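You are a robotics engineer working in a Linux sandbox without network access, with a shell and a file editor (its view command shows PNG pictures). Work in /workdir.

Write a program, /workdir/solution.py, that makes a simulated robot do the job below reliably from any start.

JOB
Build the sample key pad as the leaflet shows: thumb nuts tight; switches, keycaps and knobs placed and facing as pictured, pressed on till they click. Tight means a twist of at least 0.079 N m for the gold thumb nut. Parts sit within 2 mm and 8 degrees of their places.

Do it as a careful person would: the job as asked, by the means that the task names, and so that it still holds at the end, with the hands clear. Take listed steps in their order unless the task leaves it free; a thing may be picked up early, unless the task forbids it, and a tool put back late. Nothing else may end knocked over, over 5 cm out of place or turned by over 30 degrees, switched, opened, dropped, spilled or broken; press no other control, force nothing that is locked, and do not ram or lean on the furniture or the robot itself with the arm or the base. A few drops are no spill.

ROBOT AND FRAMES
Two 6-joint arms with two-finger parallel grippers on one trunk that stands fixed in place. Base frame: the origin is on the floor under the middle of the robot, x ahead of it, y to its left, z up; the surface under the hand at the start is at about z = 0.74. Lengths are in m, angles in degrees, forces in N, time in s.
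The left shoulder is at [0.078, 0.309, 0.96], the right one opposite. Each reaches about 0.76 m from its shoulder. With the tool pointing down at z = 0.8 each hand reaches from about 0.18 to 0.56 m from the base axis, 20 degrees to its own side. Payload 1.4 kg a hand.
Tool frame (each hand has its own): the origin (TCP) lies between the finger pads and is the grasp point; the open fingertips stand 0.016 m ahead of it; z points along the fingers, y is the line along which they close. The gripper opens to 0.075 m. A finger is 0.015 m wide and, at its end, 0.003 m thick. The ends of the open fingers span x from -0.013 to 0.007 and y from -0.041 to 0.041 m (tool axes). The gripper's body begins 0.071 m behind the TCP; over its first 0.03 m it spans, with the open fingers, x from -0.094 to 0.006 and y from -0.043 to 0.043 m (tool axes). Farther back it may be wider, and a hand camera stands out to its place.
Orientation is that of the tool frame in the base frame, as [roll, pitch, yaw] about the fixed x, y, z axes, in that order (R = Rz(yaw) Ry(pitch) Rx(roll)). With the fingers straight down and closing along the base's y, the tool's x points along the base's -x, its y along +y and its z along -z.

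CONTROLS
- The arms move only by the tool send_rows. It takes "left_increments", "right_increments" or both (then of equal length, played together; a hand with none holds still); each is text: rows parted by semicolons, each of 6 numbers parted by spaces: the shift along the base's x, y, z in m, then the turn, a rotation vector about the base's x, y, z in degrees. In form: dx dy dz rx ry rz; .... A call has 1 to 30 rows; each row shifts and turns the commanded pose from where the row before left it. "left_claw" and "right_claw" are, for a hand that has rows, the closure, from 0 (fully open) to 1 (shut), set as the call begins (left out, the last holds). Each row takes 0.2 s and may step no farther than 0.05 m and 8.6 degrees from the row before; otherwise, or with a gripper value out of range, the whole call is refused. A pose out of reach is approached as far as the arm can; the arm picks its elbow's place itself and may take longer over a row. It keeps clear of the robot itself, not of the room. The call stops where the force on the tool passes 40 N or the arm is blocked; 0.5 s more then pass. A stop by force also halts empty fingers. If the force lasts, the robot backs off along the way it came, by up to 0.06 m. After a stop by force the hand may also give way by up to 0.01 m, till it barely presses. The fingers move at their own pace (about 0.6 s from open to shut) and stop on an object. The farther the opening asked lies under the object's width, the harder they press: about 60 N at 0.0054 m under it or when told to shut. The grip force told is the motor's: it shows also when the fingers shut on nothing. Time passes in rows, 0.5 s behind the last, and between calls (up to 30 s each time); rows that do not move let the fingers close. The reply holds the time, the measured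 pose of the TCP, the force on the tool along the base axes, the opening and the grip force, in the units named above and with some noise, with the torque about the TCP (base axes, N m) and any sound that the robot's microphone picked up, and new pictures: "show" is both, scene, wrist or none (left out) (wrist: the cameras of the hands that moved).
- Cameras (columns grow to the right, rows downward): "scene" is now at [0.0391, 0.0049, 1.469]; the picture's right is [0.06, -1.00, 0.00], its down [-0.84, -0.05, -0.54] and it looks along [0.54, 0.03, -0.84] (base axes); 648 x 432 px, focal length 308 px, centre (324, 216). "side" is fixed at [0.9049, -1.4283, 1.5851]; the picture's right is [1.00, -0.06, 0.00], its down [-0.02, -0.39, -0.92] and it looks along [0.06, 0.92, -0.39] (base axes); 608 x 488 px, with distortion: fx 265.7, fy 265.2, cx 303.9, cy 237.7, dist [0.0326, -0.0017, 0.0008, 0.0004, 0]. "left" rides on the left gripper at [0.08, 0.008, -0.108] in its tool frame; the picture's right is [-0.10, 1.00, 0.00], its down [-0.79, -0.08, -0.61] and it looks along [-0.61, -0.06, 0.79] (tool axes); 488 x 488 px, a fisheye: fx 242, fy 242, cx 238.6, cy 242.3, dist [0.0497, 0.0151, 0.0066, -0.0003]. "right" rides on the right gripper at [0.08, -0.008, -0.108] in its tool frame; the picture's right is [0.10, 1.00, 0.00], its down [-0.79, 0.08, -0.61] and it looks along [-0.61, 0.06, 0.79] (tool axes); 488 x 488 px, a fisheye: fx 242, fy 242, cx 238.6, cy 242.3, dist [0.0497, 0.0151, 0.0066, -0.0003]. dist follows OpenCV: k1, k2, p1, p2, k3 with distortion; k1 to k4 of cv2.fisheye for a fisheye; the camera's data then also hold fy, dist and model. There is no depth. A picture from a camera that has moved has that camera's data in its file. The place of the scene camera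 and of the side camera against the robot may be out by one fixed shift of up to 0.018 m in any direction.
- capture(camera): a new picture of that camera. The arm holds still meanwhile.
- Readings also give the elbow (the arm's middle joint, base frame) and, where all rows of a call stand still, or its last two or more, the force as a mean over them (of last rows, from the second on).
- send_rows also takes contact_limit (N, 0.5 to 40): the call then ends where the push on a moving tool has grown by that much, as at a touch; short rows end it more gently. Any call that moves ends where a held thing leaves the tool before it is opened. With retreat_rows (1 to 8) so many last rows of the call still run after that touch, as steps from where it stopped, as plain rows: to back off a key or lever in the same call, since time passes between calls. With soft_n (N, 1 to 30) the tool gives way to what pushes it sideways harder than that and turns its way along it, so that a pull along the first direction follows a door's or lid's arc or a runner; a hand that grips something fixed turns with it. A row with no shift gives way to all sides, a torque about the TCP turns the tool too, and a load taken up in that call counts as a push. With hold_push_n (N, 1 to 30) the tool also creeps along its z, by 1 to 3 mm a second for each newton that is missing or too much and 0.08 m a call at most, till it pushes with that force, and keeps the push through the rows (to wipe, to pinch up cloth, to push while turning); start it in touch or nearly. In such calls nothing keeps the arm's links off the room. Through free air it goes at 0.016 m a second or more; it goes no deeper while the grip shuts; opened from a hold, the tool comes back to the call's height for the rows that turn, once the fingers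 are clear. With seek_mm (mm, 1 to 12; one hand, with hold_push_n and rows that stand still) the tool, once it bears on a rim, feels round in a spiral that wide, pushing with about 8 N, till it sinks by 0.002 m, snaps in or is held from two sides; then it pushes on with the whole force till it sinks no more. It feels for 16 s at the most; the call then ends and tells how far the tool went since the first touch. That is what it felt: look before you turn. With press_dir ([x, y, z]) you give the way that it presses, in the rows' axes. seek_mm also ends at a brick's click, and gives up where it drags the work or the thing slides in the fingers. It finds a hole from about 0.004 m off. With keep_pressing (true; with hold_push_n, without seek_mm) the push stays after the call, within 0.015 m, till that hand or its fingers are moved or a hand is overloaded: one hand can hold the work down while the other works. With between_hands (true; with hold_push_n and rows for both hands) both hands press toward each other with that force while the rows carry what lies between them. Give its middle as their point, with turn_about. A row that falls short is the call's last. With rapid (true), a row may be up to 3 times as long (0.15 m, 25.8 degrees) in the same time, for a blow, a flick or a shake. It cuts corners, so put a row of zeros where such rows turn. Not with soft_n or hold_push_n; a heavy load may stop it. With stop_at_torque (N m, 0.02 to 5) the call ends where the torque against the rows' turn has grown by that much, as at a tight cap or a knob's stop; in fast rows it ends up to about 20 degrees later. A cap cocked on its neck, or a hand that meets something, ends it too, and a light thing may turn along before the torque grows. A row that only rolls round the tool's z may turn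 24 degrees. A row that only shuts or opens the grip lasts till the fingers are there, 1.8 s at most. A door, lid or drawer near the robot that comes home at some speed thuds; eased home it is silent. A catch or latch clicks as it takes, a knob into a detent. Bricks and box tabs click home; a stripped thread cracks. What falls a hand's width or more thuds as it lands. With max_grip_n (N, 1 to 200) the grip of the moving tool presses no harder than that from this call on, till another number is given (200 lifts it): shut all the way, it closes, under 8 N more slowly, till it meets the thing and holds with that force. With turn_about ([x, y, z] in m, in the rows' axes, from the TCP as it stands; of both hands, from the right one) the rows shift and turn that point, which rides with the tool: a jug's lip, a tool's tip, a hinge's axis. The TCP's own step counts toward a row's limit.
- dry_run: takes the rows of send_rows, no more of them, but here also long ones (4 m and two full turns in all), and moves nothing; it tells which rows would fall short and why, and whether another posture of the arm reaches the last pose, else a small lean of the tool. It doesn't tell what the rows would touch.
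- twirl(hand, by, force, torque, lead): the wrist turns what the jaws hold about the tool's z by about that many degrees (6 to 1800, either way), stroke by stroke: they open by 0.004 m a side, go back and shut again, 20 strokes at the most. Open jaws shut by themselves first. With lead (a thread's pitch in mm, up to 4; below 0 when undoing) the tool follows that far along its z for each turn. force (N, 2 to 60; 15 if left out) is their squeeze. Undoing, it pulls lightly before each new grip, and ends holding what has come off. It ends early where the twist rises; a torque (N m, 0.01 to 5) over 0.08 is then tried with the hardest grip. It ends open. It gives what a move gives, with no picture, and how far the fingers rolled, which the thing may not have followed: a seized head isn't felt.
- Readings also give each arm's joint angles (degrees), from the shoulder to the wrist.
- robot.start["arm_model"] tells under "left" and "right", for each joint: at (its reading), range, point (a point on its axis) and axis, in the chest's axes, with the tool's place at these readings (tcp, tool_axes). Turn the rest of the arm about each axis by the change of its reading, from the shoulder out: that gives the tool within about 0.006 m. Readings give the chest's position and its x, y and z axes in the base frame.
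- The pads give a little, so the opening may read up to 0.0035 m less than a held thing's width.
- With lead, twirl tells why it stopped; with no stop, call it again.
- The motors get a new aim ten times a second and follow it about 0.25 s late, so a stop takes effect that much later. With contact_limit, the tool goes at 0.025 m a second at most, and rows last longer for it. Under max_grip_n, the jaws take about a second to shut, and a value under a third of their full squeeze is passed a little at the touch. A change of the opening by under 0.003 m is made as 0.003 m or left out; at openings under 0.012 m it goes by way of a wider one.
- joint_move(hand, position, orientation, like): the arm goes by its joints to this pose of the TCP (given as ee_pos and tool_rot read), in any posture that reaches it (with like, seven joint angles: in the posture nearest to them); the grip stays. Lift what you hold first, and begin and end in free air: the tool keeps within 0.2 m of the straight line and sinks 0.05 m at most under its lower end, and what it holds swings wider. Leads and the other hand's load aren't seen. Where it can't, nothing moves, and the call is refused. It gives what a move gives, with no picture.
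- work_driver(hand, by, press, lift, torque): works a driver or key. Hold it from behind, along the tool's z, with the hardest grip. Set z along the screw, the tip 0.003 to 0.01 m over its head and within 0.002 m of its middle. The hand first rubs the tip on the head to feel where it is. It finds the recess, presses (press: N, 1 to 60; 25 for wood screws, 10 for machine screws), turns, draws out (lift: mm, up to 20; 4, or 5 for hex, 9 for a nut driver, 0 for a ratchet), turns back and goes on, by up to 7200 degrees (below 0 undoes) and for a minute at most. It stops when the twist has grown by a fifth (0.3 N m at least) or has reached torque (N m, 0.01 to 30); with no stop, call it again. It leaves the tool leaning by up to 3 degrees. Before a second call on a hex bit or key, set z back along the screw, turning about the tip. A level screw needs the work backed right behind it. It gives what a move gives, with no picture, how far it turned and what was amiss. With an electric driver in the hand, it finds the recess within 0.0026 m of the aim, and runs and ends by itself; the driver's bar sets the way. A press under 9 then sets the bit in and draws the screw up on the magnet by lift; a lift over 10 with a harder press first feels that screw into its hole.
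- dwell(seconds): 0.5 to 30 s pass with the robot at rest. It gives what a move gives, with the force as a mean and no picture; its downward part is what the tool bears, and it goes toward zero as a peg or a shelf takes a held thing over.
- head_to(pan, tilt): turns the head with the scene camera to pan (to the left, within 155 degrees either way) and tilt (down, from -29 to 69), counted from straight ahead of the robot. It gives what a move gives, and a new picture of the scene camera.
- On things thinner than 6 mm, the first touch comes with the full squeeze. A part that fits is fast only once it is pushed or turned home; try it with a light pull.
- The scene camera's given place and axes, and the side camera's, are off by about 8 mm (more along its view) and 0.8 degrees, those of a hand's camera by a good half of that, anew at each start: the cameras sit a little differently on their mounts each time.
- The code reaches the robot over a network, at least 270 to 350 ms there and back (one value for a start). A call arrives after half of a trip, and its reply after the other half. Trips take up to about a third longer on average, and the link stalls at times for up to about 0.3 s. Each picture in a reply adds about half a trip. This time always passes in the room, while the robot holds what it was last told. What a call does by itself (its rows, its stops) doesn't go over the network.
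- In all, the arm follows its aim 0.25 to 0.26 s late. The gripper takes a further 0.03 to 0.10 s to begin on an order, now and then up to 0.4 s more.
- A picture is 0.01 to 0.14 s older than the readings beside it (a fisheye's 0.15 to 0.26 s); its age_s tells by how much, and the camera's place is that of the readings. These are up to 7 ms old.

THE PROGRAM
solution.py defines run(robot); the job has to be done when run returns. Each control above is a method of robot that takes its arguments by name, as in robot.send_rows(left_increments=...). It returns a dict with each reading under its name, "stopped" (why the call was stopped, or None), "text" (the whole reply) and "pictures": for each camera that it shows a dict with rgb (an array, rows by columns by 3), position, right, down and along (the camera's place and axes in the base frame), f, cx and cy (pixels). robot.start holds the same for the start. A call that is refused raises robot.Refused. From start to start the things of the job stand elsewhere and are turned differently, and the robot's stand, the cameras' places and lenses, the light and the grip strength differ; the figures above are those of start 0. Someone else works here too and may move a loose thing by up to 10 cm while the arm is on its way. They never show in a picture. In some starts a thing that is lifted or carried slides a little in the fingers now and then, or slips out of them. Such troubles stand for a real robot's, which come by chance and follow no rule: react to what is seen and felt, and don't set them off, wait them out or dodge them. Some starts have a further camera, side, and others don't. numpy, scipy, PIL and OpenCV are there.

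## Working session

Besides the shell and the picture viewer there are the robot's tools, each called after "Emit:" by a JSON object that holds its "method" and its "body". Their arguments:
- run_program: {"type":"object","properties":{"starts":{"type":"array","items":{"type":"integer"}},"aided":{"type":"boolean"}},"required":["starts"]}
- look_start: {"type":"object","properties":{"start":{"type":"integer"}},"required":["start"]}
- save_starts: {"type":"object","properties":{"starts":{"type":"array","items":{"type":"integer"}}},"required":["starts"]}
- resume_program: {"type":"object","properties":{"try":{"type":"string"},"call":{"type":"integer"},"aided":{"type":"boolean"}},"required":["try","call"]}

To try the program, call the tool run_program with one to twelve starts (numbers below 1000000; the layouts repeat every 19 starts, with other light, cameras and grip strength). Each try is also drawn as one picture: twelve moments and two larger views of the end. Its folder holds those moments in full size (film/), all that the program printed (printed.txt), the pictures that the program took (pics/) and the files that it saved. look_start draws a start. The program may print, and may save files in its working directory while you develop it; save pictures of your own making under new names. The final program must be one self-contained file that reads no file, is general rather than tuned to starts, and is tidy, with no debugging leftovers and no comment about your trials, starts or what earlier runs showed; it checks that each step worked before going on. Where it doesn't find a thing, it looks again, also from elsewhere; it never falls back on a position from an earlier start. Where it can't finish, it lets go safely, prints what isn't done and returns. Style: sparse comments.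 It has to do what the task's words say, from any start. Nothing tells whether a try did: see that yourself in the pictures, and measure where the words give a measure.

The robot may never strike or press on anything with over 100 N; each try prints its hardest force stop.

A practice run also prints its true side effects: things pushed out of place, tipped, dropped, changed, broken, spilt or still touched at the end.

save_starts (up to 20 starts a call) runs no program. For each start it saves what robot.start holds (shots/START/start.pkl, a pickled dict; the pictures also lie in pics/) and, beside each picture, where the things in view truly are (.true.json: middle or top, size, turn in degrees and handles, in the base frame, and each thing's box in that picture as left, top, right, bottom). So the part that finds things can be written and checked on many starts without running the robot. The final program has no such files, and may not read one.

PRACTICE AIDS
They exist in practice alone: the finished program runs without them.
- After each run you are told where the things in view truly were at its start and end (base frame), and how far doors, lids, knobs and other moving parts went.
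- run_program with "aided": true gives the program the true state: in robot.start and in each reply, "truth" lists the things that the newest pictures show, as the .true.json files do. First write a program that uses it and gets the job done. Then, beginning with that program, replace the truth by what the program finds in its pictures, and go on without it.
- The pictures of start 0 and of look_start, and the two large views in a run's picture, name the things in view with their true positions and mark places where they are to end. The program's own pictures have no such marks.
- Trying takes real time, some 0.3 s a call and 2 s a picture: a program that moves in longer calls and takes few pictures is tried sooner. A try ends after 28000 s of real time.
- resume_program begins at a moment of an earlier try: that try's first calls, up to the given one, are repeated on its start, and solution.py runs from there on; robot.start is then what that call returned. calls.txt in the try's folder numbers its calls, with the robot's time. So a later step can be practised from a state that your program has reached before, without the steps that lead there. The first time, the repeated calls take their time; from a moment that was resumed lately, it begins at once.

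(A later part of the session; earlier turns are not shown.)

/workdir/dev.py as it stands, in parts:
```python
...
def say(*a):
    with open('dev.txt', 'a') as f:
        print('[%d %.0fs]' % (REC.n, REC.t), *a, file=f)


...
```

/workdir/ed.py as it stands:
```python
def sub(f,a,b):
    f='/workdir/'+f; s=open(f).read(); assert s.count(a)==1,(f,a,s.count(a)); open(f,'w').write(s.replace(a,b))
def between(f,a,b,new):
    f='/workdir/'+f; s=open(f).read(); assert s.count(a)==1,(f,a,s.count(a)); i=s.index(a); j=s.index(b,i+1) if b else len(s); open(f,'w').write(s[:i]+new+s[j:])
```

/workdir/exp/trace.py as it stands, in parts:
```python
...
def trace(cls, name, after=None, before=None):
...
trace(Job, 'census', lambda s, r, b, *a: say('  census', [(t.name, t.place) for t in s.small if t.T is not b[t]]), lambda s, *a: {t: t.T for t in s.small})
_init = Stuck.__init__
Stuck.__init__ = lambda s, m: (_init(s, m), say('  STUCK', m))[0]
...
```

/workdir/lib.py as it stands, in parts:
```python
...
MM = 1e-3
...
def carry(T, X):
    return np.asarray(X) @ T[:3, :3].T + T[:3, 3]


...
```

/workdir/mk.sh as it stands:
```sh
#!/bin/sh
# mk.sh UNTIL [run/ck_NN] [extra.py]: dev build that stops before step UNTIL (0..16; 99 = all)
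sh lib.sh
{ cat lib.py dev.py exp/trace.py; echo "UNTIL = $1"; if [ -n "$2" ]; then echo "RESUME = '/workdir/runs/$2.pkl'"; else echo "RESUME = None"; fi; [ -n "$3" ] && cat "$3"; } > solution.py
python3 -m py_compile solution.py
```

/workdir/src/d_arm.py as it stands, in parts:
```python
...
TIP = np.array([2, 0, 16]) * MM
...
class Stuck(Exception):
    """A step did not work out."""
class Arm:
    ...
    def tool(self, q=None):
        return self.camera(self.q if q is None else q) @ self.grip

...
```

```bash
cd /workdir; export OMP_NUM_THREADS=1 OPENBLAS_NUM_THREADS=1; cat > /tmp/e3.py <<'EOF'
from ed import *
sub('exp/trace.py',"_init = Stuck.__init__","""CUR = {}
trace(Job, 'pick', before=lambda s, arm, t, G: CUR.update(G=G))
trace(Job, 'see', lambda s, r, b, v, t, sig: sig[0] < .0035 and say('    try q %.2f' % r.quality, 'arm', ((carry(t.T @ CUR['G'], TIP) - carry(v.arm.tool(), TIP)) / MM).round(1), 'fit', ((v.eye @ r.T - t.T)[:3, 3] / MM).round(1)))
_init = Stuck.__init__""")
EOF
python3 /tmp/e3.py; sh mk.sh 99; cat sm.py; free -m
```

```text
# summary of runs: sm.py 039 [-v]
import sys,glob,re,numpy as np
WANT={'key pad board':(0,0,11,360),'switch plate':(0,0,5,360),'white':(-58,0,20,360),'green':(-38.95,0,20,360),'orange':(-19.9,0,20,180),'grey skip':(-.85,0,20,360)}
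for d in sorted(glob.glob('/workdir/runs/%s_*'%sys.argv[1]),key=lambda d:int(d.split('start')[1])):
    try: L=open(d+'/dev.txt').read().split('\n')
    except OSError: print(d,'no dev.txt'); continue
    n=int(d.split('start')[1]); t=lambda l:int(re.match(r'\[\d+ (\d+)s',l).group(1))
    L2=[l for l in L if re.match(r'\[\d+ \d+s',l)]
    steps=[];cur=None
    for l in L2:
        if 'checkpoint' in l: cur=dict(t=t(l),p=0,g=0,f=0,tw=[],n=l.split()[-1]); steps.append(cur)
        elif cur:
            if ' peck ' in l: cur['p']+=1
            if ' grip True' in l: cur['g']+=1
            m=re.search(r'  press (\d+)',l)
            if m: cur['f']=int(m.group(1))
            m=re.search(r'spin \S+ \S+ lag (\S+)',l)
            if m: cur['tw'].append(m.group(1))
    s=' '.join('%dp%s'%(c['p'],'/%dN'%c['f'] if c['f'] else '/'+','.join(c['tw'][-2:])+'(%d)'%len(c['tw']) if c['tw'] else '') for c in steps[1:15] if c['p'])
    bad='no final'
    for l in L2:
        if 'FINAL' in l:
            F=eval(l.split('FINAL ')[1]); b=[f for f in F if f[0]=='key pad base']
            if not b: continue
            b=b[0]; a=np.radians(b[2]); R=np.array([[np.cos(a),np.sin(a),0],[-np.sin(a),np.cos(a),0],[0,0,1]]); bad=[]; cnt=0
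            for f in F:
                p=R@(np.array(f[1])-b[1])*1000; y=f[2]-b[2]
                w=next((v for k,v in WANT.items() if k in f[0]),None)
                if 'gold' in f[0]: w=(85*np.sign(p[0]),0,15,1)
                if 'knob' in f[0]: w=(28 if p[0]<42 else 56,0,18,1)
                if w:
                    cnt+=1
                    if np.abs(p-w[:3]).max()>2.1 or abs((y+w[3]/2)%w[3]-w[3]/2)>4 or f[3]>3: bad.append((f[0],p.round(),y,f[3]))
            bad='OK' if not bad and cnt==10 else 'BAD %d %s'%(cnt,bad)
    print('start %d (L%d) %ds %s grips %d |'%(n,n%19,t(L2[-1]),bad[:200],sum(c['g'] for c in steps)),s)
    ev=[re.sub(r'\s+',' ',l)[:110] for l in L if re.search(r'STUCK|SEARCH|STOPPED|Error|thud|pop|crack|grip False|False pics|stopped|blocked',l)]
    out=[]
    for e in ev:
        k=e.split('] ',1)[-1]
        if out and out[-1][1]==k: out[-1][2]+=1
        else: out.append([e,k,1])
    for e,k,c in out[:int(sys.argv[2]) if len(sys.argv)>2 else 8]: print('     ',e,'x%d'%c if c>1 else '')
               total        used        free      shared  buff/cache   available
Mem:            3984         350        3644          13         228        3634
Swap:              0           0           0
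```

Emit:
{"method": "run_program", "body": {"starts": [79,80,82,84,85,86,87,89,90,91,92,94], "aided": true}}

```text
start 79: the program ran to its end; ended at 1790 s after 1009 calls; force stops 0; side effects: none; picture: runs/046_start79/film.png
truly, at the start (base frame, m): key pad base middle [0.475, 0.132, 0.755], turned -82.0 degrees; key pad board middle [0.347, 0.288, 0.75], turned -68.0 degrees; switch plate middle [0.515, 0.35, 0.758], turned -92.0 degrees; gold thumb nut middle [0.397, 0.109, 0.747], turned -91.0 degrees; plain silver knob middle [0.571, -0.11, 0.748], turned 73.0 degrees; gold thumb nut middle [0.572, -0.048, 0.747], turned 154.0 degrees; plain silver knob middle [0.618, 0.091, 0.748], turned -164.0 degrees; red key switch middle [0.26, -0.146, 0.748], turned -67.0 degrees; brown key switch middle [0.301, -0.062, 0.748], turned -121.0 degrees; blue key switch middle [0.603, 0.044, 0.748], turned -10.0 degrees; yellow key switch middle [0.395, -0.219, 0.748], turned -109.0 degrees; white back keycap middle [0.331, 0.152, 0.745], turned 46.0 degrees; green play keycap middle [0.285, 0.0, 0.745], turned -143.0 degrees; orange pause keycap middle [0.543, 0.004, 0.745], turned 100.0 degrees; grey skip keycap middle [0.305, 0.097, 0.745], turned -178.0 degrees; leaflet middle [0.784, 0.234, 0.873], turned -78.0 degrees
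truly, at the end (base frame, m): key pad base middle [0.343, -0.019, 0.755], turned -81.0 degrees; key pad board middle [0.342, -0.019, 0.766], turned -81.0 degrees; switch plate middle [0.343, -0.018, 0.76], turned -81.0 degrees; gold thumb nut middle [0.329, 0.065, 0.77], turned -71.0 degrees; plain silver knob middle [0.571, -0.11, 0.748], turned 73.0 degrees; gold thumb nut middle [0.357, -0.103, 0.77], turned -72.0 degrees; plain silver knob middle [0.618, 0.091, 0.748], turned -164.0 degrees; red key switch middle [0.26, -0.146, 0.748], turned -67.0 degrees; brown key switch middle [0.301, -0.062, 0.748], turned -121.0 degrees; blue key switch middle [0.603, 0.044, 0.748], turned -10.0 degrees; yellow key switch middle [0.395, -0.219, 0.748], turned -109.0 degrees; white back keycap middle [0.331, 0.152, 0.745], turned 46.0 degrees; green play keycap middle [0.285, 0.0, 0.745], turned -143.0 degrees; orange pause keycap middle [0.543, 0.004, 0.745], turned 100.0 degrees; grey skip keycap middle [0.305, 0.097, 0.745], turned -178.0 degrees; battery cover middle [0.445, -0.615, 0.82], turned -90.0 degrees
Stopped: ('nut', 'gold', 85)
calls 1009 pictures 561 sim 1789.9 MB 189 cpu 132 real 1680

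start 80: the program ran to its end; ended at 1199 s after 592 calls; force stops 0; side effects: none; picture: runs/046_start80/film.png
truly, at the start (base frame, m): key pad base middle [0.48, 0.135, 0.755], turned -90.0 degrees; key pad board middle [0.393, 0.345, 0.753], turned 26.0 degrees; switch plate middle [0.53, 0.36, 0.758], turned -90.0 degrees; gold thumb nut middle [0.601, -0.184, 0.747], turned 32.0 degrees; gold thumb nut middle [0.34, 0.165, 0.747], turned -59.0 degrees; plain silver knob middle [0.488, -0.144, 0.748], turned 105.0 degrees; red key switch middle [0.508, -0.014, 0.748], turned -140.0 degrees; brown key switch middle [0.394, 0.168, 0.748], turned -75.0 degrees; blue key switch middle [0.406, -0.008, 0.752], turned -12.0 degrees; yellow key switch middle [0.533, 0.23, 0.748], turned -142.0 degrees; white back keycap middle [0.34, 0.117, 0.745], turned 156.0 degrees; green play keycap middle [0.363, 0.043, 0.745], turned -159.0 degrees; orange pause keycap middle [0.616, -0.047, 0.745], turned -33.0 degrees; grey skip keycap middle [0.625, -0.146, 0.745], turned 170.0 degrees; corroded grey battery middle [0.56, -0.41, 0.766], turned -90.0 degrees
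truly, at the end (base frame, m): key pad base middle [0.316, -0.013, 0.755], turned -92.0 degrees; key pad board middle [0.316, -0.013, 0.766], turned -92.0 degrees; switch plate middle [0.316, -0.012, 0.76], turned -92.0 degrees; gold thumb nut middle [0.314, -0.098, 0.77], turned 146.0 degrees; plain silver knob middle [0.315, -0.069, 0.773], turned -174.0 degrees; gold thumb nut middle [0.319, 0.072, 0.77], turned -25.0 degrees; plain silver knob middle [0.315, -0.041, 0.773], turned 123.0 degrees; yellow key switch middle [0.316, -0.011, 0.766], turned 178.0 degrees; white back keycap middle [0.318, 0.046, 0.775], turned -91.0 degrees; green play keycap middle [0.317, 0.027, 0.775], turned -92.0 degrees; orange pause keycap middle [0.317, 0.008, 0.775], turned 89.0 degrees; grey skip keycap middle [0.316, -0.011, 0.775], turned -91.0 degrees; battery cover middle [0.445, -0.615, 0.82], turned -90.0 degrees; small backup supply middle [0.445, -0.645, 0.791], turned -90.0 degrees; corroded grey battery middle [0.56, -0.41, 0.766], turned -90.0 degrees
calls 592 pictures 211 sim 1198.4 MB 172 cpu 68 real 1491

start 82: the program ran to its end; ended at 1096 s after 525 calls; force stops 0; side effects: none; picture: runs/046_start82/film.png
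truly, at the start (base frame, m): key pad base middle [0.341, 0.096, 0.755], turned -76.0 degrees; key pad board middle [0.365, 0.278, 0.753], turned -179.0 degrees; switch plate middle [0.518, 0.269, 0.758], turned -89.0 degrees; gold thumb nut middle [0.446, 0.113, 0.747], turned -104.0 degrees; plain silver knob middle [0.502, -0.121, 0.748], turned 87.0 degrees; plain silver knob middle [0.342, -0.146, 0.748], turned -100.0 degrees; red key switch middle [0.534, -0.164, 0.748], turned -14.0 degrees; brown key switch middle [0.533, 0.126, 0.748], turned -152.0 degrees; blue key switch middle [0.506, -0.026, 0.748], turned -50.0 degrees; yellow key switch middle [0.389, -0.026, 0.748], turned 92.0 degrees; white back keycap middle [0.562, 0.014, 0.745], turned -8.0 degrees; green play keycap middle [0.443, -0.056, 0.745], turned 171.0 degrees; orange pause keycap middle [0.56, -0.324, 0.745], turned -114.0 degrees; grey skip keycap middle [0.429, 0.072, 0.745], turned -54.0 degrees; leaflet middle [0.76, 0.139, 0.873], turned -88.0 degrees
truly, at the end (base frame, m): key pad base middle [0.319, -0.002, 0.755], turned -91.0 degrees; key pad board middle [0.319, -0.002, 0.766], turned -91.0 degrees; switch plate middle [0.319, -0.002, 0.76], turned -91.0 degrees; gold thumb nut middle [0.32, 0.083, 0.77], turned -63.0 degrees; plain silver knob middle [0.318, -0.058, 0.773], turned 174.0 degrees; gold thumb nut middle [0.318, -0.087, 0.77], turned -89.0 degrees; plain silver knob middle [0.318, -0.03, 0.773], turned -12.0 degrees; red key switch middle [0.32, 0.056, 0.766], turned -1.0 degrees; blue key switch middle [0.32, 0.018, 0.766], turned -91.0 degrees; yellow key switch middle [0.319, -0.001, 0.766], turned 88.0 degrees; white back keycap middle [0.32,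 0.056, 0.775], turned -90.0 degrees; green play keycap middle [0.32, 0.037, 0.775], turned -91.0 degrees; orange pause keycap middle [0.32, 0.018, 0.775], turned -92.0 degrees; grey skip keycap middle [0.319, -0.001, 0.775], turned -92.0 degrees; corroded grey battery middle [0.56, -0.51, 0.766], turned -90.0 degrees; battery cover middle [0.445, -0.715, 0.82], turned -90.0 degrees
calls 525 pictures 188 sim 1096.0 MB 172 cpu 56 real 1304

start 84: the program ran to its end; ended at 749 s after 351 calls; force stops 0; side effects: none; picture: runs/046_start84/film.png
truly, at the start (base frame, m): key pad base middle [0.435, 0.22, 0.755], turned 152.0 degrees; key pad board middle [0.413, 0.471, 0.76], turned 90.0 degrees; switch plate middle [0.522, 0.455, 0.758], turned -106.0 degrees; gold thumb nut middle [0.314, 0.15, 0.747], turned -112.0 degrees; plain silver knob middle [0.591, 0.312, 0.748], turned 174.0 degrees; gold thumb nut middle [0.344, -0.067, 0.747], turned 173.0 degrees; plain silver knob middle [0.622, 0.093, 0.748], turned 5.0 degrees; red key switch middle [0.543, 0.12, 0.748], turned -37.0 degrees; brown key switch middle [0.428, 0.328, 0.748], turned 112.0 degrees; blue key switch middle [0.561, -0.135, 0.748], turned -147.0 degrees; yellow key switch middle [0.384, -0.055, 0.747], turned -89.0 degrees; white back keycap middle [0.475, -0.104, 0.745], turned -24.0 degrees; green play keycap middle [0.359, 0.055, 0.745], turned 114.0 degrees; orange pause keycap middle [0.484, 0.066, 0.745], turned -14.0 degrees; grey skip keycap middle [0.578, 0.253, 0.745], turned -161.0 degrees; corroded grey battery middle [0.56, -0.31, 0.766], turned -90.0 degrees
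truly, at the end (base frame, m): key pad base middle [0.33, -0.002, 0.755], turned 88.0 degrees; key pad board middle [0.33, -0.002, 0.766], turned 87.0 degrees; switch plate middle [0.33, -0.003, 0.76], turned 87.0 degrees; gold thumb nut middle [0.326, -0.087, 0.77], turned -97.0 degrees; plain silver knob middle [0.591, 0.312, 0.748], turned 174.0 degrees; gold thumb nut middle [0.333, 0.083, 0.77], turned -149.0 degrees; plain silver knob middle [0.622, 0.093, 0.748], turned 5.0 degrees; red key switch middle [0.327, -0.06, 0.766], turned 177.0 degrees; brown key switch middle [0.328, -0.041, 0.766], turned -2.0 degrees; blue key switch middle [0.329, -0.022, 0.766], turned 178.0 degrees; yellow key switch middle [0.384, -0.055, 0.747], turned -89.0 degrees; white back keycap middle [0.475, -0.104, 0.745], turned -24.0 degrees; green play keycap middle [0.494, -0.007, 0.745], turned 59.0 degrees; orange pause keycap middle [0.484, 0.066, 0.745], turned -14.0 degrees; grey skip keycap middle [0.578, 0.253, 0.745], turned -161.0 degrees; battery cover middle [0.445, -0.515, 0.82], turned -90.0 degrees
Stopped: ('switch', 'yellow', -0.8499999999999943)
calls 351 pictures 121 sim 748.9 MB 169 cpu 48 real 955

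start 85: the program ran to its end; ended at 1223 s after 552 calls; force stops 0; side effects: none; picture: runs/046_start85/film.png
truly, at the start (base frame, m): key pad base middle [0.53, 0.085, 0.755], turned -90.0 degrees; key pad board middle [0.372, 0.176, 0.75], turned -179.0 degrees; switch plate middle [0.568, 0.312, 0.758], turned -88.0 degrees; gold thumb nut middle [0.447, 0.075, 0.747], turned 5.0 degrees; plain silver knob middle [0.428, 0.129, 0.748], turned 152.0 degrees; gold thumb nut middle [0.391, -0.043, 0.747], turned 144.0 degrees; plain silver knob middle [0.559, -0.075, 0.748], turned 78.0 degrees; red key switch middle [0.453, 0.034, 0.748], turned 174.0 degrees; brown key switch middle [0.386, 0.019, 0.748], turned -71.0 degrees; blue key switch middle [0.601, -0.045, 0.748], turned -117.0 degrees; yellow key switch middle [0.42, -0.083, 0.748], turned -109.0 degrees; white back keycap middle [0.603, -0.266, 0.745], turned -99.0 degrees; green play keycap middle [0.541, -0.169, 0.745], turned 146.0 degrees; orange pause keycap middle [0.593, 0.005, 0.745], turned -105.0 degrees; grey skip keycap middle [0.347, 0.095, 0.745], turned -108.0 degrees; battery cover middle [0.495, -0.665, 0.82], turned -90.0 degrees
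truly, at the end (base frame, m): key pad base middle [0.338, -0.048, 0.755], turned -85.0 degrees; key pad board middle [0.338, -0.048, 0.766], turned -86.0 degrees; switch plate middle [0.338, -0.048, 0.76], turned -86.0 degrees; gold thumb nut middle [0.345, -0.133, 0.77], turned -175.0 degrees; plain silver knob middle [0.342, -0.104, 0.773], turned 61.0 degrees; gold thumb nut middle [0.331, 0.036, 0.77], turned -158.0 degrees; plain silver knob middle [0.34, -0.076, 0.773], turned -102.0 degrees; red key switch middle [0.334, 0.01, 0.766], turned 94.0 degrees; brown key switch middle [0.335, -0.009, 0.766], turned -176.0 degrees; blue key switch middle [0.337, -0.028, 0.766], turned 94.0 degrees; yellow key switch middle [0.338, -0.047, 0.766], turned -86.0 degrees; white back keycap middle [0.334, 0.01, 0.775], turned -86.0 degrees; green play keycap middle [0.335, -0.009, 0.775], turned -86.0 degrees; orange pause keycap middle [0.337, -0.028, 0.775], turned 95.0 degrees; grey skip keycap middle [0.338, -0.047, 0.775], turned -85.0 degrees; battery cover middle [0.495, -0.665, 0.82], turned -90.0 degrees
calls 552 pictures 198 sim 1222.6 MB 170 cpu 69 real 1444

start 86: the program ran to its end; ended at 1160 s after 532 calls; force stops 1, the hardest at 40 N; side effects: none; picture: runs/046_start86/film.png
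truly, at the start (base frame, m): key pad base middle [0.562, 0.149, 0.755], turned 52.0 degrees; key pad board middle [0.389, 0.433, 0.753], turned 103.0 degrees; switch plate middle [0.501, 0.375, 0.754], turned -97.0 degrees; gold thumb nut middle [0.312, 0.065, 0.747], turned 51.0 degrees; plain silver knob middle [0.429, 0.125, 0.748], turned 80.0 degrees; gold thumb nut middle [0.443, 0.219, 0.747], turned 11.0 degrees; plain silver knob middle [0.501, -0.102, 0.748], turned 78.0 degrees; red key switch middle [0.625, -0.009, 0.748], turned -154.0 degrees; brown key switch middle [0.496, -0.171, 0.748], turned -72.0 degrees; blue key switch middle [0.59, -0.008, 0.748], turned -82.0 degrees; yellow key switch middle [0.429, 0.17, 0.748], turned 53.0 degrees; white back keycap middle [0.56, 0.027, 0.745], turned -98.0 degrees; green play keycap middle [0.308, -0.062, 0.745], turned -168.0 degrees; orange pause keycap middle [0.448, -0.217, 0.745], turned -64.0 degrees; grey skip keycap middle [0.517, -0.018, 0.745], turned 70.0 degrees; corroded grey battery middle [0.56, -0.41, 0.766], turned -90.0 degrees
truly, at the end (base frame, m): key pad base middle [0.367, 0.005, 0.755], turned 90.0 degrees; key pad board middle [0.368, 0.005, 0.766], turned 90.0 degrees; switch plate middle [0.368, 0.004, 0.76], turned 90.0 degrees; gold thumb nut middle [0.367, -0.08, 0.77], turned 85.0 degrees; plain silver knob middle [0.368, 0.033, 0.773], turned 5.0 degrees; gold thumb nut middle [0.367, 0.09, 0.77], turned 54.0 degrees; plain silver knob middle [0.368, 0.061, 0.773], turned -143.0 degrees; red key switch middle [0.368, -0.054, 0.766], turned 180.0 degrees; brown key switch middle [0.368, -0.035, 0.766], turned 0.0 degrees; blue key switch middle [0.368, -0.015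, 0.766], turned 0.0 degrees; white back keycap middle [0.368, -0.054, 0.775], turned 90.0 degrees; green play keycap middle [0.5, -0.03, 0.745], turned 55.0 degrees; orange pause keycap middle [0.368, -0.015, 0.775], turned 90.0 degrees; grey skip keycap middle [0.368, 0.004, 0.775], turned 90.0 degrees; battery cover middle [0.445, -0.615, 0.82], turned -90.0 degrees; red thumb nut middle [0.445, -0.672, 0.842], turned -90.0 degrees
calls 532 pictures 174 sim 1159.7 MB 170 cpu 50 real 1314

start 87: the program ran to its end; ended at 1181 s after 565 calls; force stops 0; side effects: none; picture: runs/046_start87/film.png
truly, at the start (base frame, m): key pad base middle [0.306, 0.174, 0.755], turned -176.0 degrees; key pad board middle [0.396, 0.355, 0.76], turned -112.0 degrees; switch plate middle [0.537, 0.369, 0.758], turned -91.0 degrees; gold thumb nut middle [0.302, -0.089, 0.747], turned 66.0 degrees; plain silver knob middle [0.513, -0.019, 0.748], turned -9.0 degrees; gold thumb nut middle [0.295, -0.135, 0.747], turned -83.0 degrees; plain silver knob middle [0.345, -0.211, 0.748], turned 91.0 degrees; red key switch middle [0.6, 0.066, 0.748], turned -107.0 degrees; brown key switch middle [0.358, -0.049, 0.748], turned 164.0 degrees; blue key switch middle [0.602, 0.182, 0.748], turned 6.0 degrees; yellow key switch middle [0.46, 0.168, 0.748], turned -172.0 degrees; white back keycap middle [0.548, -0.191, 0.745], turned 156.0 degrees; green play keycap middle [0.489, 0.094, 0.745], turned 152.0 degrees; orange pause keycap middle [0.567, -0.1, 0.745], turned 5.0 degrees; grey skip keycap middle [0.418, 0.083, 0.745], turned -176.0 degrees
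truly, at the end (base frame, m): key pad base middle [0.339, 0.01, 0.755], turned 94.0 degrees; key pad board middle [0.339, 0.009, 0.766], turned 94.0 degrees; switch plate middle [0.339, 0.009, 0.76], turned 94.0 degrees; gold thumb nut middle [0.345, -0.075, 0.77], turned 63.0 degrees; plain silver knob middle [0.337, 0.037, 0.773], turned -51.0 degrees; gold thumb nut middle [0.332, 0.095, 0.77], turned -84.0 degrees; plain silver knob middle [0.335, 0.065, 0.773], turned -179.0 degrees; red key switch middle [0.343, -0.049, 0.766], turned -86.0 degrees; brown key switch middle [0.342, -0.03, 0.766], turned 4.0 degrees; blue key switch middle [0.34, -0.011, 0.766], turned -86.0 degrees; yellow key switch middle [0.339, 0.008, 0.766], turned 93.0 degrees; white back keycap middle [0.343, -0.049, 0.775], turned 94.0 degrees; green play keycap middle [0.342, -0.03, 0.776], turned 94.0 degrees; orange pause keycap middle [0.34, -0.011, 0.775], turned 94.0 degrees; grey skip keycap middle [0.339, 0.008, 0.775], turned 94.0 degrees; battery cover middle [0.445, -0.615, 0.82], turned -90.0 degrees
calls 565 pictures 186 sim 1180.4 MB 170 cpu 62 real 1411

start 89: the program ran to its end; ended at 1110 s after 538 calls; force stops 0; side effects: none; picture: runs/046_start89/film.png
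truly, at the start (base frame, m): key pad base middle [0.397, 0.143, 0.755], turned -177.0 degrees; key pad board middle [0.407, 0.39, 0.753], turned -139.0 degrees; switch plate middle [0.53, 0.31, 0.758], turned -90.0 degrees; gold thumb nut middle [0.486, -0.049, 0.747], turned 120.0 degrees; plain silver knob middle [0.461, -0.258, 0.748], turned 8.0 degrees; gold thumb nut middle [0.534, 0.096, 0.747], turned -128.0 degrees; plain silver knob middle [0.604, 0.001, 0.748], turned -37.0 degrees; red key switch middle [0.625, 0.096, 0.748], turned 57.0 degrees; brown key switch middle [0.478, 0.074, 0.748], turned 77.0 degrees; blue key switch middle [0.394, -0.272, 0.748], turned -165.0 degrees; yellow key switch middle [0.506, -0.151, 0.748], turned -128.0 degrees; white back keycap middle [0.56, -0.233, 0.745], turned -123.0 degrees; green play keycap middle [0.495, -0.099, 0.745], turned -50.0 degrees; orange pause keycap middle [0.559, -0.094, 0.745], turned 8.0 degrees; grey skip keycap middle [0.627, -0.151, 0.745], turned -61.0 degrees
truly, at the end (base frame, m): key pad base middle [0.307, 0.008, 0.755], turned 90.0 degrees; key pad board middle [0.307, 0.008, 0.766], turned 90.0 degrees; switch plate middle [0.307, 0.007, 0.76], turned 90.0 degrees; gold thumb nut middle [0.307, -0.077, 0.77], turned 121.0 degrees; plain silver knob middle [0.307, 0.064, 0.773], turned 85.0 degrees; gold thumb nut middle [0.306, 0.093, 0.77], turned 173.0 degrees; plain silver knob middle [0.307, 0.036, 0.773], turned 23.0 degrees; red key switch middle [0.307, -0.051, 0.766], turned -90.0 degrees; brown key switch middle [0.307, -0.032, 0.766], turned 90.0 degrees; blue key switch middle [0.307, -0.013, 0.766], turned -90.0 degrees; yellow key switch middle [0.307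, 0.006, 0.766], turned 0.0 degrees; white back keycap middle [0.307, -0.051, 0.775], turned 90.0 degrees; green play keycap middle [0.307, -0.032, 0.775], turned 88.0 degrees; orange pause keycap middle [0.307, -0.013, 0.775], turned 89.0 degrees; grey skip keycap middle [0.307, 0.006, 0.775], turned 89.0 degrees; battery cover middle [0.445, -0.665, 0.82], turned -90.0 degrees
calls 538 pictures 185 sim 1109.4 MB 174 cpu 66 real 1348

start 90: the program ran to its end; ended at 1237 s after 570 calls; force stops 0; side effects: none; picture: runs/046_start90/film.png
truly, at the start (base frame, m): key pad base middle [0.593, 0.207, 0.755], turned 99.0 degrees; key pad board middle [0.336, 0.285, 0.75], turned 92.0 degrees; switch plate middle [0.49, 0.439, 0.746], turned -89.0 degrees; gold thumb nut middle [0.531, 0.178, 0.747], turned 84.0 degrees; plain silver knob middle [0.573, -0.056, 0.748], turned -16.0 degrees; gold thumb nut middle [0.515, -0.076, 0.747], turned -107.0 degrees; plain silver knob middle [0.495, 0.276, 0.748], turned 179.0 degrees; red key switch middle [0.585, 0.058, 0.748], turned -159.0 degrees; brown key switch middle [0.379, -0.014, 0.748], turned -79.0 degrees; blue key switch middle [0.306, 0.161, 0.748], turned 7.0 degrees; yellow key switch middle [0.424, 0.295, 0.748], turned -22.0 degrees; white back keycap middle [0.429, 0.203, 0.745], turned -143.0 degrees; green play keycap middle [0.3, 0.0, 0.745], turned 118.0 degrees; orange pause keycap middle [0.504, 0.312, 0.745], turned 86.0 degrees; grey skip keycap middle [0.5, 0.075, 0.745], turned -160.0 degrees; battery cover middle [0.445, -0.515, 0.82], turned -90.0 degrees
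truly, at the end (base frame, m): key pad base middle [0.324, -0.001, 0.755], turned -91.0 degrees; key pad board middle [0.324, -0.001, 0.766], turned -91.0 degrees; switch plate middle [0.324, 0.0, 0.76], turned -91.0 degrees; gold thumb nut middle [0.325, 0.084, 0.77], turned 80.0 degrees; plain silver knob middle [0.323, -0.029, 0.773], turned 154.0 degrees; gold thumb nut middle [0.322, -0.086, 0.77], turned -104.0 degrees; plain silver knob middle [0.322, -0.057, 0.773], turned 110.0 degrees; yellow key switch middle [0.324, 0.001, 0.766], turned 178.0 degrees; white back keycap middle [0.325, 0.058, 0.775], turned -92.0 degrees; green play keycap middle [0.325, 0.039, 0.775], turned -92.0 degrees; orange pause keycap middle [0.324, 0.02, 0.775], turned -91.0 degrees; grey skip keycap middle [0.324, 0.001, 0.775], turned -91.0 degrees; battery cover middle [0.445, -0.515, 0.82], turned -90.0 degrees; red thumb nut middle [0.445, -0.572, 0.842], turned -90.0 degrees; small backup supply middle [0.445, -0.545, 0.791], turned -90.0 degrees; corroded grey battery middle [0.56, -0.31, 0.766], turned -90.0 degrees
calls 570 pictures 205 sim 1237.3 MB 174 cpu 62 real 1406

start 91: the program ran to its end; ended at 889 s after 422 calls; force stops 0; side effects: none; picture: runs/046_start91/film.png
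truly, at the start (base frame, m): key pad base middle [0.48, 0.035, 0.755], turned -90.0 degrees; key pad board middle [0.353, 0.051, 0.75], turned -86.0 degrees; switch plate middle [0.498, 0.27, 0.753], turned -89.0 degrees; gold thumb nut middle [0.604, 0.081, 0.747], turned 94.0 degrees; plain silver knob middle [0.548, -0.136, 0.748], turned -4.0 degrees; gold thumb nut middle [0.253, -0.211, 0.747], turned 141.0 degrees; plain silver knob middle [0.5, -0.225, 0.748], turned -9.0 degrees; red key switch middle [0.567, -0.352, 0.748], turned 100.0 degrees; brown key switch middle [0.294, 0.057, 0.748], turned 110.0 degrees; blue key switch middle [0.466, -0.158, 0.748], turned -19.0 degrees; yellow key switch middle [0.597, -0.228, 0.748], turned -96.0 degrees; white back keycap middle [0.586, 0.036, 0.745], turned -116.0 degrees; green play keycap middle [0.428, -0.029, 0.745], turned 22.0 degrees; orange pause keycap middle [0.419, 0.09, 0.745], turned 137.0 degrees; grey skip keycap middle [0.629, -0.005, 0.745], turned -140.0 degrees; battery cover middle [0.445, -0.715, 0.82], turned -90.0 degrees
truly, at the end (base frame, m): key pad base middle [0.334, 0.003, 0.755], turned -100.0 degrees; key pad board middle [0.334, 0.003, 0.766], turned -101.0 degrees; switch plate middle [0.335, 0.003, 0.76], turned -100.0 degrees; gold thumb nut middle [0.35, 0.087, 0.77], turned 125.0 degrees; plain silver knob middle [0.548, -0.136, 0.748], turned -4.0 degrees; gold thumb nut middle [0.319, -0.08, 0.77], turned -117.0 degrees; plain silver knob middle [0.5, -0.225, 0.748], turned -9.0 degrees; red key switch middle [0.345, 0.06, 0.766], turned -101.0 degrees; brown key switch middle [0.342, 0.041, 0.766], turned 80.0 degrees; blue key switch middle [0.466, -0.158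, 0.748], turned -19.0 degrees; yellow key switch middle [0.597, -0.228, 0.748], turned -96.0 degrees; white back keycap middle [0.586, 0.036, 0.745], turned -116.0 degrees; green play keycap middle [0.428, -0.029, 0.745], turned 22.0 degrees; orange pause keycap middle [0.419, 0.09, 0.745], turned 137.0 degrees; grey skip keycap middle [0.629, -0.005, 0.745], turned -140.0 degrees; corroded grey battery middle [0.56, -0.51, 0.766], turned -90.0 degrees
Stopped: ('switch', 'blue', -19.9)
calls 422 pictures 156 sim 889.1 MB 175 cpu 50 real 983

start 92: the program ran to its end; ended at 1172 s after 570 calls; force stops 0; side effects: none; picture: runs/046_start92/film.png
truly, at the start (base frame, m): key pad base middle [0.318, 0.028, 0.755], turned -74.0 degrees; key pad board middle [0.381, 0.377, 0.76], turned 36.0 degrees; switch plate middle [0.53, 0.36, 0.758], turned -90.0 degrees; gold thumb nut middle [0.539, 0.147, 0.747], turned 29.0 degrees; plain silver knob middle [0.439, 0.085, 0.748], turned -115.0 degrees; gold thumb nut middle [0.466, 0.163, 0.747], turned -123.0 degrees; plain silver knob middle [0.533, 0.188, 0.748], turned 27.0 degrees; red key switch middle [0.48, 0.037, 0.748], turned 175.0 degrees; brown key switch middle [0.561, -0.092, 0.748], turned -39.0 degrees; blue key switch middle [0.506, -0.167, 0.748], turned -148.0 degrees; yellow key switch middle [0.334, 0.231, 0.748], turned -109.0 degrees; white back keycap middle [0.71, -0.06, 0.745], turned 137.0 degrees; green play keycap middle [0.582, -0.004, 0.745], turned -47.0 degrees; orange pause keycap middle [0.606, 0.169, 0.745], turned 100.0 degrees; grey skip keycap middle [0.436, -0.211, 0.745], turned -133.0 degrees; corroded grey battery middle [0.56, -0.41, 0.766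], turned -90.0 degrees
truly, at the end (base frame, m): key pad base middle [0.321, 0.001, 0.755], turned -90.0 degrees; key pad board middle [0.32, 0.002, 0.766], turned -90.0 degrees; switch plate middle [0.32, 0.002, 0.76], turned -90.0 degrees; gold thumb nut middle [0.32, -0.084, 0.77], turned -7.0 degrees; plain silver knob middle [0.32, -0.026, 0.773], turned 151.0 degrees; gold thumb nut middle [0.321, 0.086, 0.77], turned -83.0 degrees; plain silver knob middle [0.32, -0.054, 0.773], turned 18.0 degrees; yellow key switch middle [0.32, 0.003, 0.766], turned 180.0 degrees; white back keycap middle [0.321, 0.06, 0.775], turned -91.0 degrees; green play keycap middle [0.321, 0.041, 0.775], turned -91.0 degrees; orange pause keycap middle [0.321, 0.022, 0.775], turned -94.0 degrees; grey skip keycap middle [0.32, 0.003, 0.775], turned -90.0 degrees; battery cover middle [0.445, -0.615, 0.82], turned -90.0 degrees; small backup supply middle [0.445, -0.645, 0.791], turned -90.0 degrees; corroded grey battery middle [0.56, -0.41, 0.766], turned -90.0 degrees
calls 570 pictures 193 sim 1171.8 MB 170 cpu 65 real 1423

start 94: the program ran to its end; ended at 607 s after 285 calls; force stops 0; side effects: none; picture: runs/046_start94/film.png
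truly, at the start (base frame, m): key pad base middle [0.305, 0.241, 0.755], turned -46.0 degrees; key pad board middle [0.342, 0.038, 0.75], turned -152.0 degrees; switch plate middle [0.488, 0.266, 0.752], turned -86.0 degrees; gold thumb nut middle [0.489, 0.076, 0.747], turned -26.0 degrees; plain silver knob middle [0.373, -0.119, 0.748], turned -146.0 degrees; gold thumb nut middle [0.289, -0.073, 0.747], turned 110.0 degrees; plain silver knob middle [0.293, -0.219, 0.748], turned 144.0 degrees; red key switch middle [0.496, -0.021, 0.748], turned -132.0 degrees; brown key switch middle [0.628, -0.161, 0.748], turned 176.0 degrees; blue key switch middle [0.541, -0.22, 0.748], turned -1.0 degrees; yellow key switch middle [0.465, -0.056, 0.748], turned -75.0 degrees; white back keycap middle [0.583, -0.17, 0.745], turned -106.0 degrees; green play keycap middle [0.619, -0.254, 0.745], turned -42.0 degrees; orange pause keycap middle [0.368, -0.229, 0.745], turned 167.0 degrees; grey skip keycap middle [0.553, -0.297, 0.745], turned -142.0 degrees; battery cover middle [0.445, -0.715, 0.82], turned -90.0 degrees
truly, at the end (base frame, m): key pad base middle [0.322, 0.008, 0.755], turned -80.0 degrees; key pad board middle [0.321, 0.008, 0.766], turned -80.0 degrees; switch plate middle [0.321, 0.009, 0.76], turned -80.0 degrees; gold thumb nut middle [0.425, 0.141, 0.747], turned -11.0 degrees; plain silver knob middle [0.373, -0.119, 0.748], turned -146.0 degrees; gold thumb nut middle [0.307, 0.092, 0.77], turned -81.0 degrees; plain silver knob middle [0.293, -0.219, 0.748], turned 144.0 degrees; red key switch middle [0.496, -0.021, 0.748], turned -132.0 degrees; brown key switch middle [0.628, -0.161, 0.748], turned 176.0 degrees; blue key switch middle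 [0.541, -0.22, 0.748], turned -1.0 degrees; yellow key switch middle [0.465, -0.056, 0.748], turned -75.0 degrees; white back keycap middle [0.583, -0.17, 0.745], turned -106.0 degrees; green play keycap middle [0.619, -0.254, 0.745], turned -42.0 degrees; orange pause keycap middle [0.368, -0.229, 0.745], turned 167.0 degrees; grey skip keycap middle [0.553, -0.297, 0.745], turned -142.0 degrees; corroded grey battery middle [0.56, -0.51, 0.766], turned -90.0 degrees
Stopped: ('nut', 'gold', 85)
calls 285 pictures 128 sim 606.8 MB 190 cpu 60 real 759
```

```bash
cd /workdir; export OMP_NUM_THREADS=1 OPENBLAS_NUM_THREADS=1; python3 sm.py 046 7; for r in 84 91; do grep -A12 ERROR runs/046_start$r/dev.txt | head -14; done
```

```text
start 79 (L3) 1790s BAD 10 [('plain silver knob', array([126., 211.,  -7.]), 154.0, 0), ('plain silver knob', array([-66., 289.,  -7.]), -83.0, 0), ('white back keycap', array([-171.,   15.,  -10.]), 127.0, 0), ('green p grips 6 | 1p 1p 4p/-1.3,-1.9(17) 3p/0.3,-0.0(11)
      [261 583s] >> send_rows stopped in row 19 (right hand): the held thing left the tool; the commanded pose is no 
      [262 584s] STUCK the nut does not draw tight 
      [262 584s] SEARCH gold nut 
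      [369 752s] STUCK cannot find the gold nut 
      [369 752s] SEARCH gold nut 
      [478 931s] STUCK cannot find the gold nut 
      [478 931s] SEARCH gold nut 
start 80 (L4) 1198s OK grips 21 | 1p 1p 5p/-1.3,-1.7(15) 2p/1.6,1.5(21) 3p/18N 2p/24N 2p/24N 10p/18N 2p/10N 2p/18N 2p/18N 2p/18N 4p/18N 2p/24N
      [123 238s] >> send_rows stopped in row 4 (left hand): the held thing left the tool; the commanded pose is now  
      [124 239s] STUCK the left arm was stopped on its way 
      [124 239s] SEARCH board 
start 82 (L6) 1096s OK grips 18 | 1p 2p 3p/-1.4,-1.7(16) 3p/-1.5,-1.7(19) 2p/24N 2p/24N 2p/24N 2p/18N 2p/24N 2p/24N 2p/24N 2p/18N 2p/18N 3p/24N
      [194 406s] confirm gold nut False pics 4 q 0.68 moved [-20.7 -4.5 8.7 7.9 99.2 -5.6] 
      [194 406s] SEARCH gold nut 
      [205 420s] confirm gold nut False pics 4 q 0.26 moved [0. 0. 0. 0. 0. 0.] 
      [205 420s] SEARCH gold nut 
start 84 (L8) 749s BAD 10 [('plain silver knob', array([ 323., -250.,   -7.]), 86.0, 0), ('plain silver knob', array([ 105., -289.,   -7.]), -83.0, 0), ('white back keycap', array([ -97., -148.,  -10.]), -112.0, 0), ('g grips 10 | 1p 3p 2p/-1.5,-1.8(17) 3p/-1.5,-1.7(18) 2p/18N 2p/18N 2p/18N
      [289 626s] >> send_rows heard: pop 
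      TypeError: can't multiply sequence by non-int of type 'numpy.bool' x8
      [347 739s] STOPPED ('switch', 'yellow', -0.8499999999999943) 
start 85 (L9) 1223s OK grips 18 | 1p 1p 3p/-1.4,-1.7(16) 3p/1.6,1.8(18) 5p/24N 2p/24N 5p/24N 2p/24N 2p/24N 2p/18N 2p/18N 3p/10N 2p/18N 3p/24N
      [123 253s] STUCK no hand can get at the plate 
      [123 253s] SEARCH plate 
start 86 (L10) 1160s BAD 10 [('green play keycap', array([ -35., -133.,  -10.]), -35.0, 180)] grips 19 | 1p 3p 2p/-1.4,-1.7(16) 2p/-1.5,-2.0(15) 2p/18N 2p/24N 2p/18N 2p/24N 2p/24N 2p/33N 2p/10N 2p/18N 2p/18N 2p/24N
      [408 906s] >> send_rows stopped in row 6 (left hand): the force on the tool passed its limit at 40 N (the read 
      [417 923s] >> send_rows stopped in row 6 (left hand): the arm was blocked (hand on something outside); the com x2
      [452 989s] confirm grey cap False pics 4 q 0.19 moved [ 4.3 -20.2 0.1 0.1 0.1 27.2] 
      [452 989s] SEARCH grey cap 
start 87 (L11) 1180s OK grips 20 | 1p 1p 2p/-1.3,-1.8(20) 2p/-1.6,-1.6(18) 3p/18N 2p/24N 2p/24N 2p/10N 2p/18N 3p/33N 5p/10N 2p/24N 2p/18N 2p/24N
      [314 681s] STUCK the left arm cannot reach there 
start 89 (L13) 1109s OK grips 20 | 1p 4p 2p/0.9,1.4(21) 3p/-1.5,-1.7(17) 2p/18N 2p/18N 2p/18N 2p/24N 2p/24N 2p/24N 2p/18N 2p/24N 2p/18N 2p/18N
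      [509 1057s] confirm silver knob False pics 4 q 0.38 moved [0. 0. 0. 0. 0. 0.] 
      [509 1057s] SEARCH silver knob 
start 90 (L14) 1237s OK grips 20 | 1p 2p 3p/-1.5,-1.8(13) 4p/1.5,1.6(17) 2p/5N 3p/18N 2p/24N 3p/18N 2p/24N 2p/18N 2p/18N 2p/18N 2p/18N 2p/18N
      [449 975s] confirm grey cap False pics 4 q 0.02 moved [0. 0. 0. 0. 0. 0.] 
      [449 975s] SEARCH grey cap 
      [518 1116s] confirm silver knob False pics 4 q 0.36 moved [0. 0. 0. 0. 0. 0.] 
      [518 1116s] SEARCH silver knob 
start 91 (L15) 889s BAD 10 [('plain silver knob', array([100., 235.,  -7.]), 96.0, 0), ('plain silver knob', array([196., 203.,  -7.]), 91.0, 0), ('white back keycap', array([-76., 242., -10.]), -16.0, 0), ('green play k grips 10 | 1p 2p 2p/-1.6,-1.7(15) 2p/1.4,1.8(20) 2p/24N 2p/24N
      [394 836s] SEARCH blue switch 
      TypeError: can't multiply sequence by non-int of type 'numpy.bool' x8
      [418 877s] STOPPED ('switch', 'blue', -19.9) 
start 92 (L16) 1172s OK grips 19 | 3p 1p 2p/-1.6,-1.6(15) 5p/-1.5,-1.7(16) 2p/24N 2p/10N 2p/18N 3p/18N 2p/18N 2p/18N 3p/24N 2p/24N 16p/18N 2p/24N
start 94 (L18) 607s BAD 10 [('gold thumb nut', array([-113.,  125.,   -8.]), 69.0, 90), ('plain silver knob', array([134.,  28.,  -7.]), -66.0, 0), ('plain silver knob', array([219., -68.,  -7.]), 224.0, 0), ('white back grips 7 | 2p 2p 4p/-1.4,-1.6(15)
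      [163 333s] STUCK the left arm cannot reach there 
      [163 333s] SEARCH plate 
      [259 554s] confirm gold nut False pics 4 q 0.00 moved [0. 0. 0. 0. 0. 0.] 
      [259 554s] SEARCH gold nut 
      [273 581s] >> send_rows stopped in row 7 (left hand): the held thing left the tool; the commanded pose is now  
      [274 582s] STUCK the left arm was stopped on its way 
      [274 582s] SEARCH gold nut 
[347 739s]   ERROR Traceback (most recent call last):
  File "solution.py", line 1664, in build
    self.step(*self.steps[0])
    ~~~~~~~~~^^^^^^^^^^^^^^^^
  File "solution.py", line 2099, in new
    r = old(self, *a, **k)
  File "solution.py", line 1683, in step
    arm, seat = self.fetch(thing, self.goal_finder(thing, seat))
                ~~~~~~~~~~^^^^^^^^^^^^^^^^^^^^^^^^^^^^^^^^^^^^^^
  File "solution.py", line 1508, in fetch
    arm, G, landing = self.plan(thing, goal_for)
                      ~~~~~~~~~^^^^^^^^^^^^^^^^^
  File "solution.py", line 2099, in new
--
[418 877s]   ERROR Traceback (most recent call last):
  File "solution.py", line 1664, in build
    self.step(*self.steps[0])
    ~~~~~~~~~^^^^^^^^^^^^^^^^
  File "solution.py", line 2099, in new
    r = old(self, *a, **k)
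  File "solution.py", line 1683, in step
    arm, seat = self.fetch(thing, self.goal_finder(thing, seat))
                ~~~~~~~~~~^^^^^^^^^^^^^^^^^^^^^^^^^^^^^^^^^^^^^^
  File "solution.py", line 1508, in fetch
    arm, G, landing = self.plan(thing, goal_for)
                      ~~~~~~~~~^^^^^^^^^^^^^^^^^
  File "solution.py", line 2099, in new
--
```

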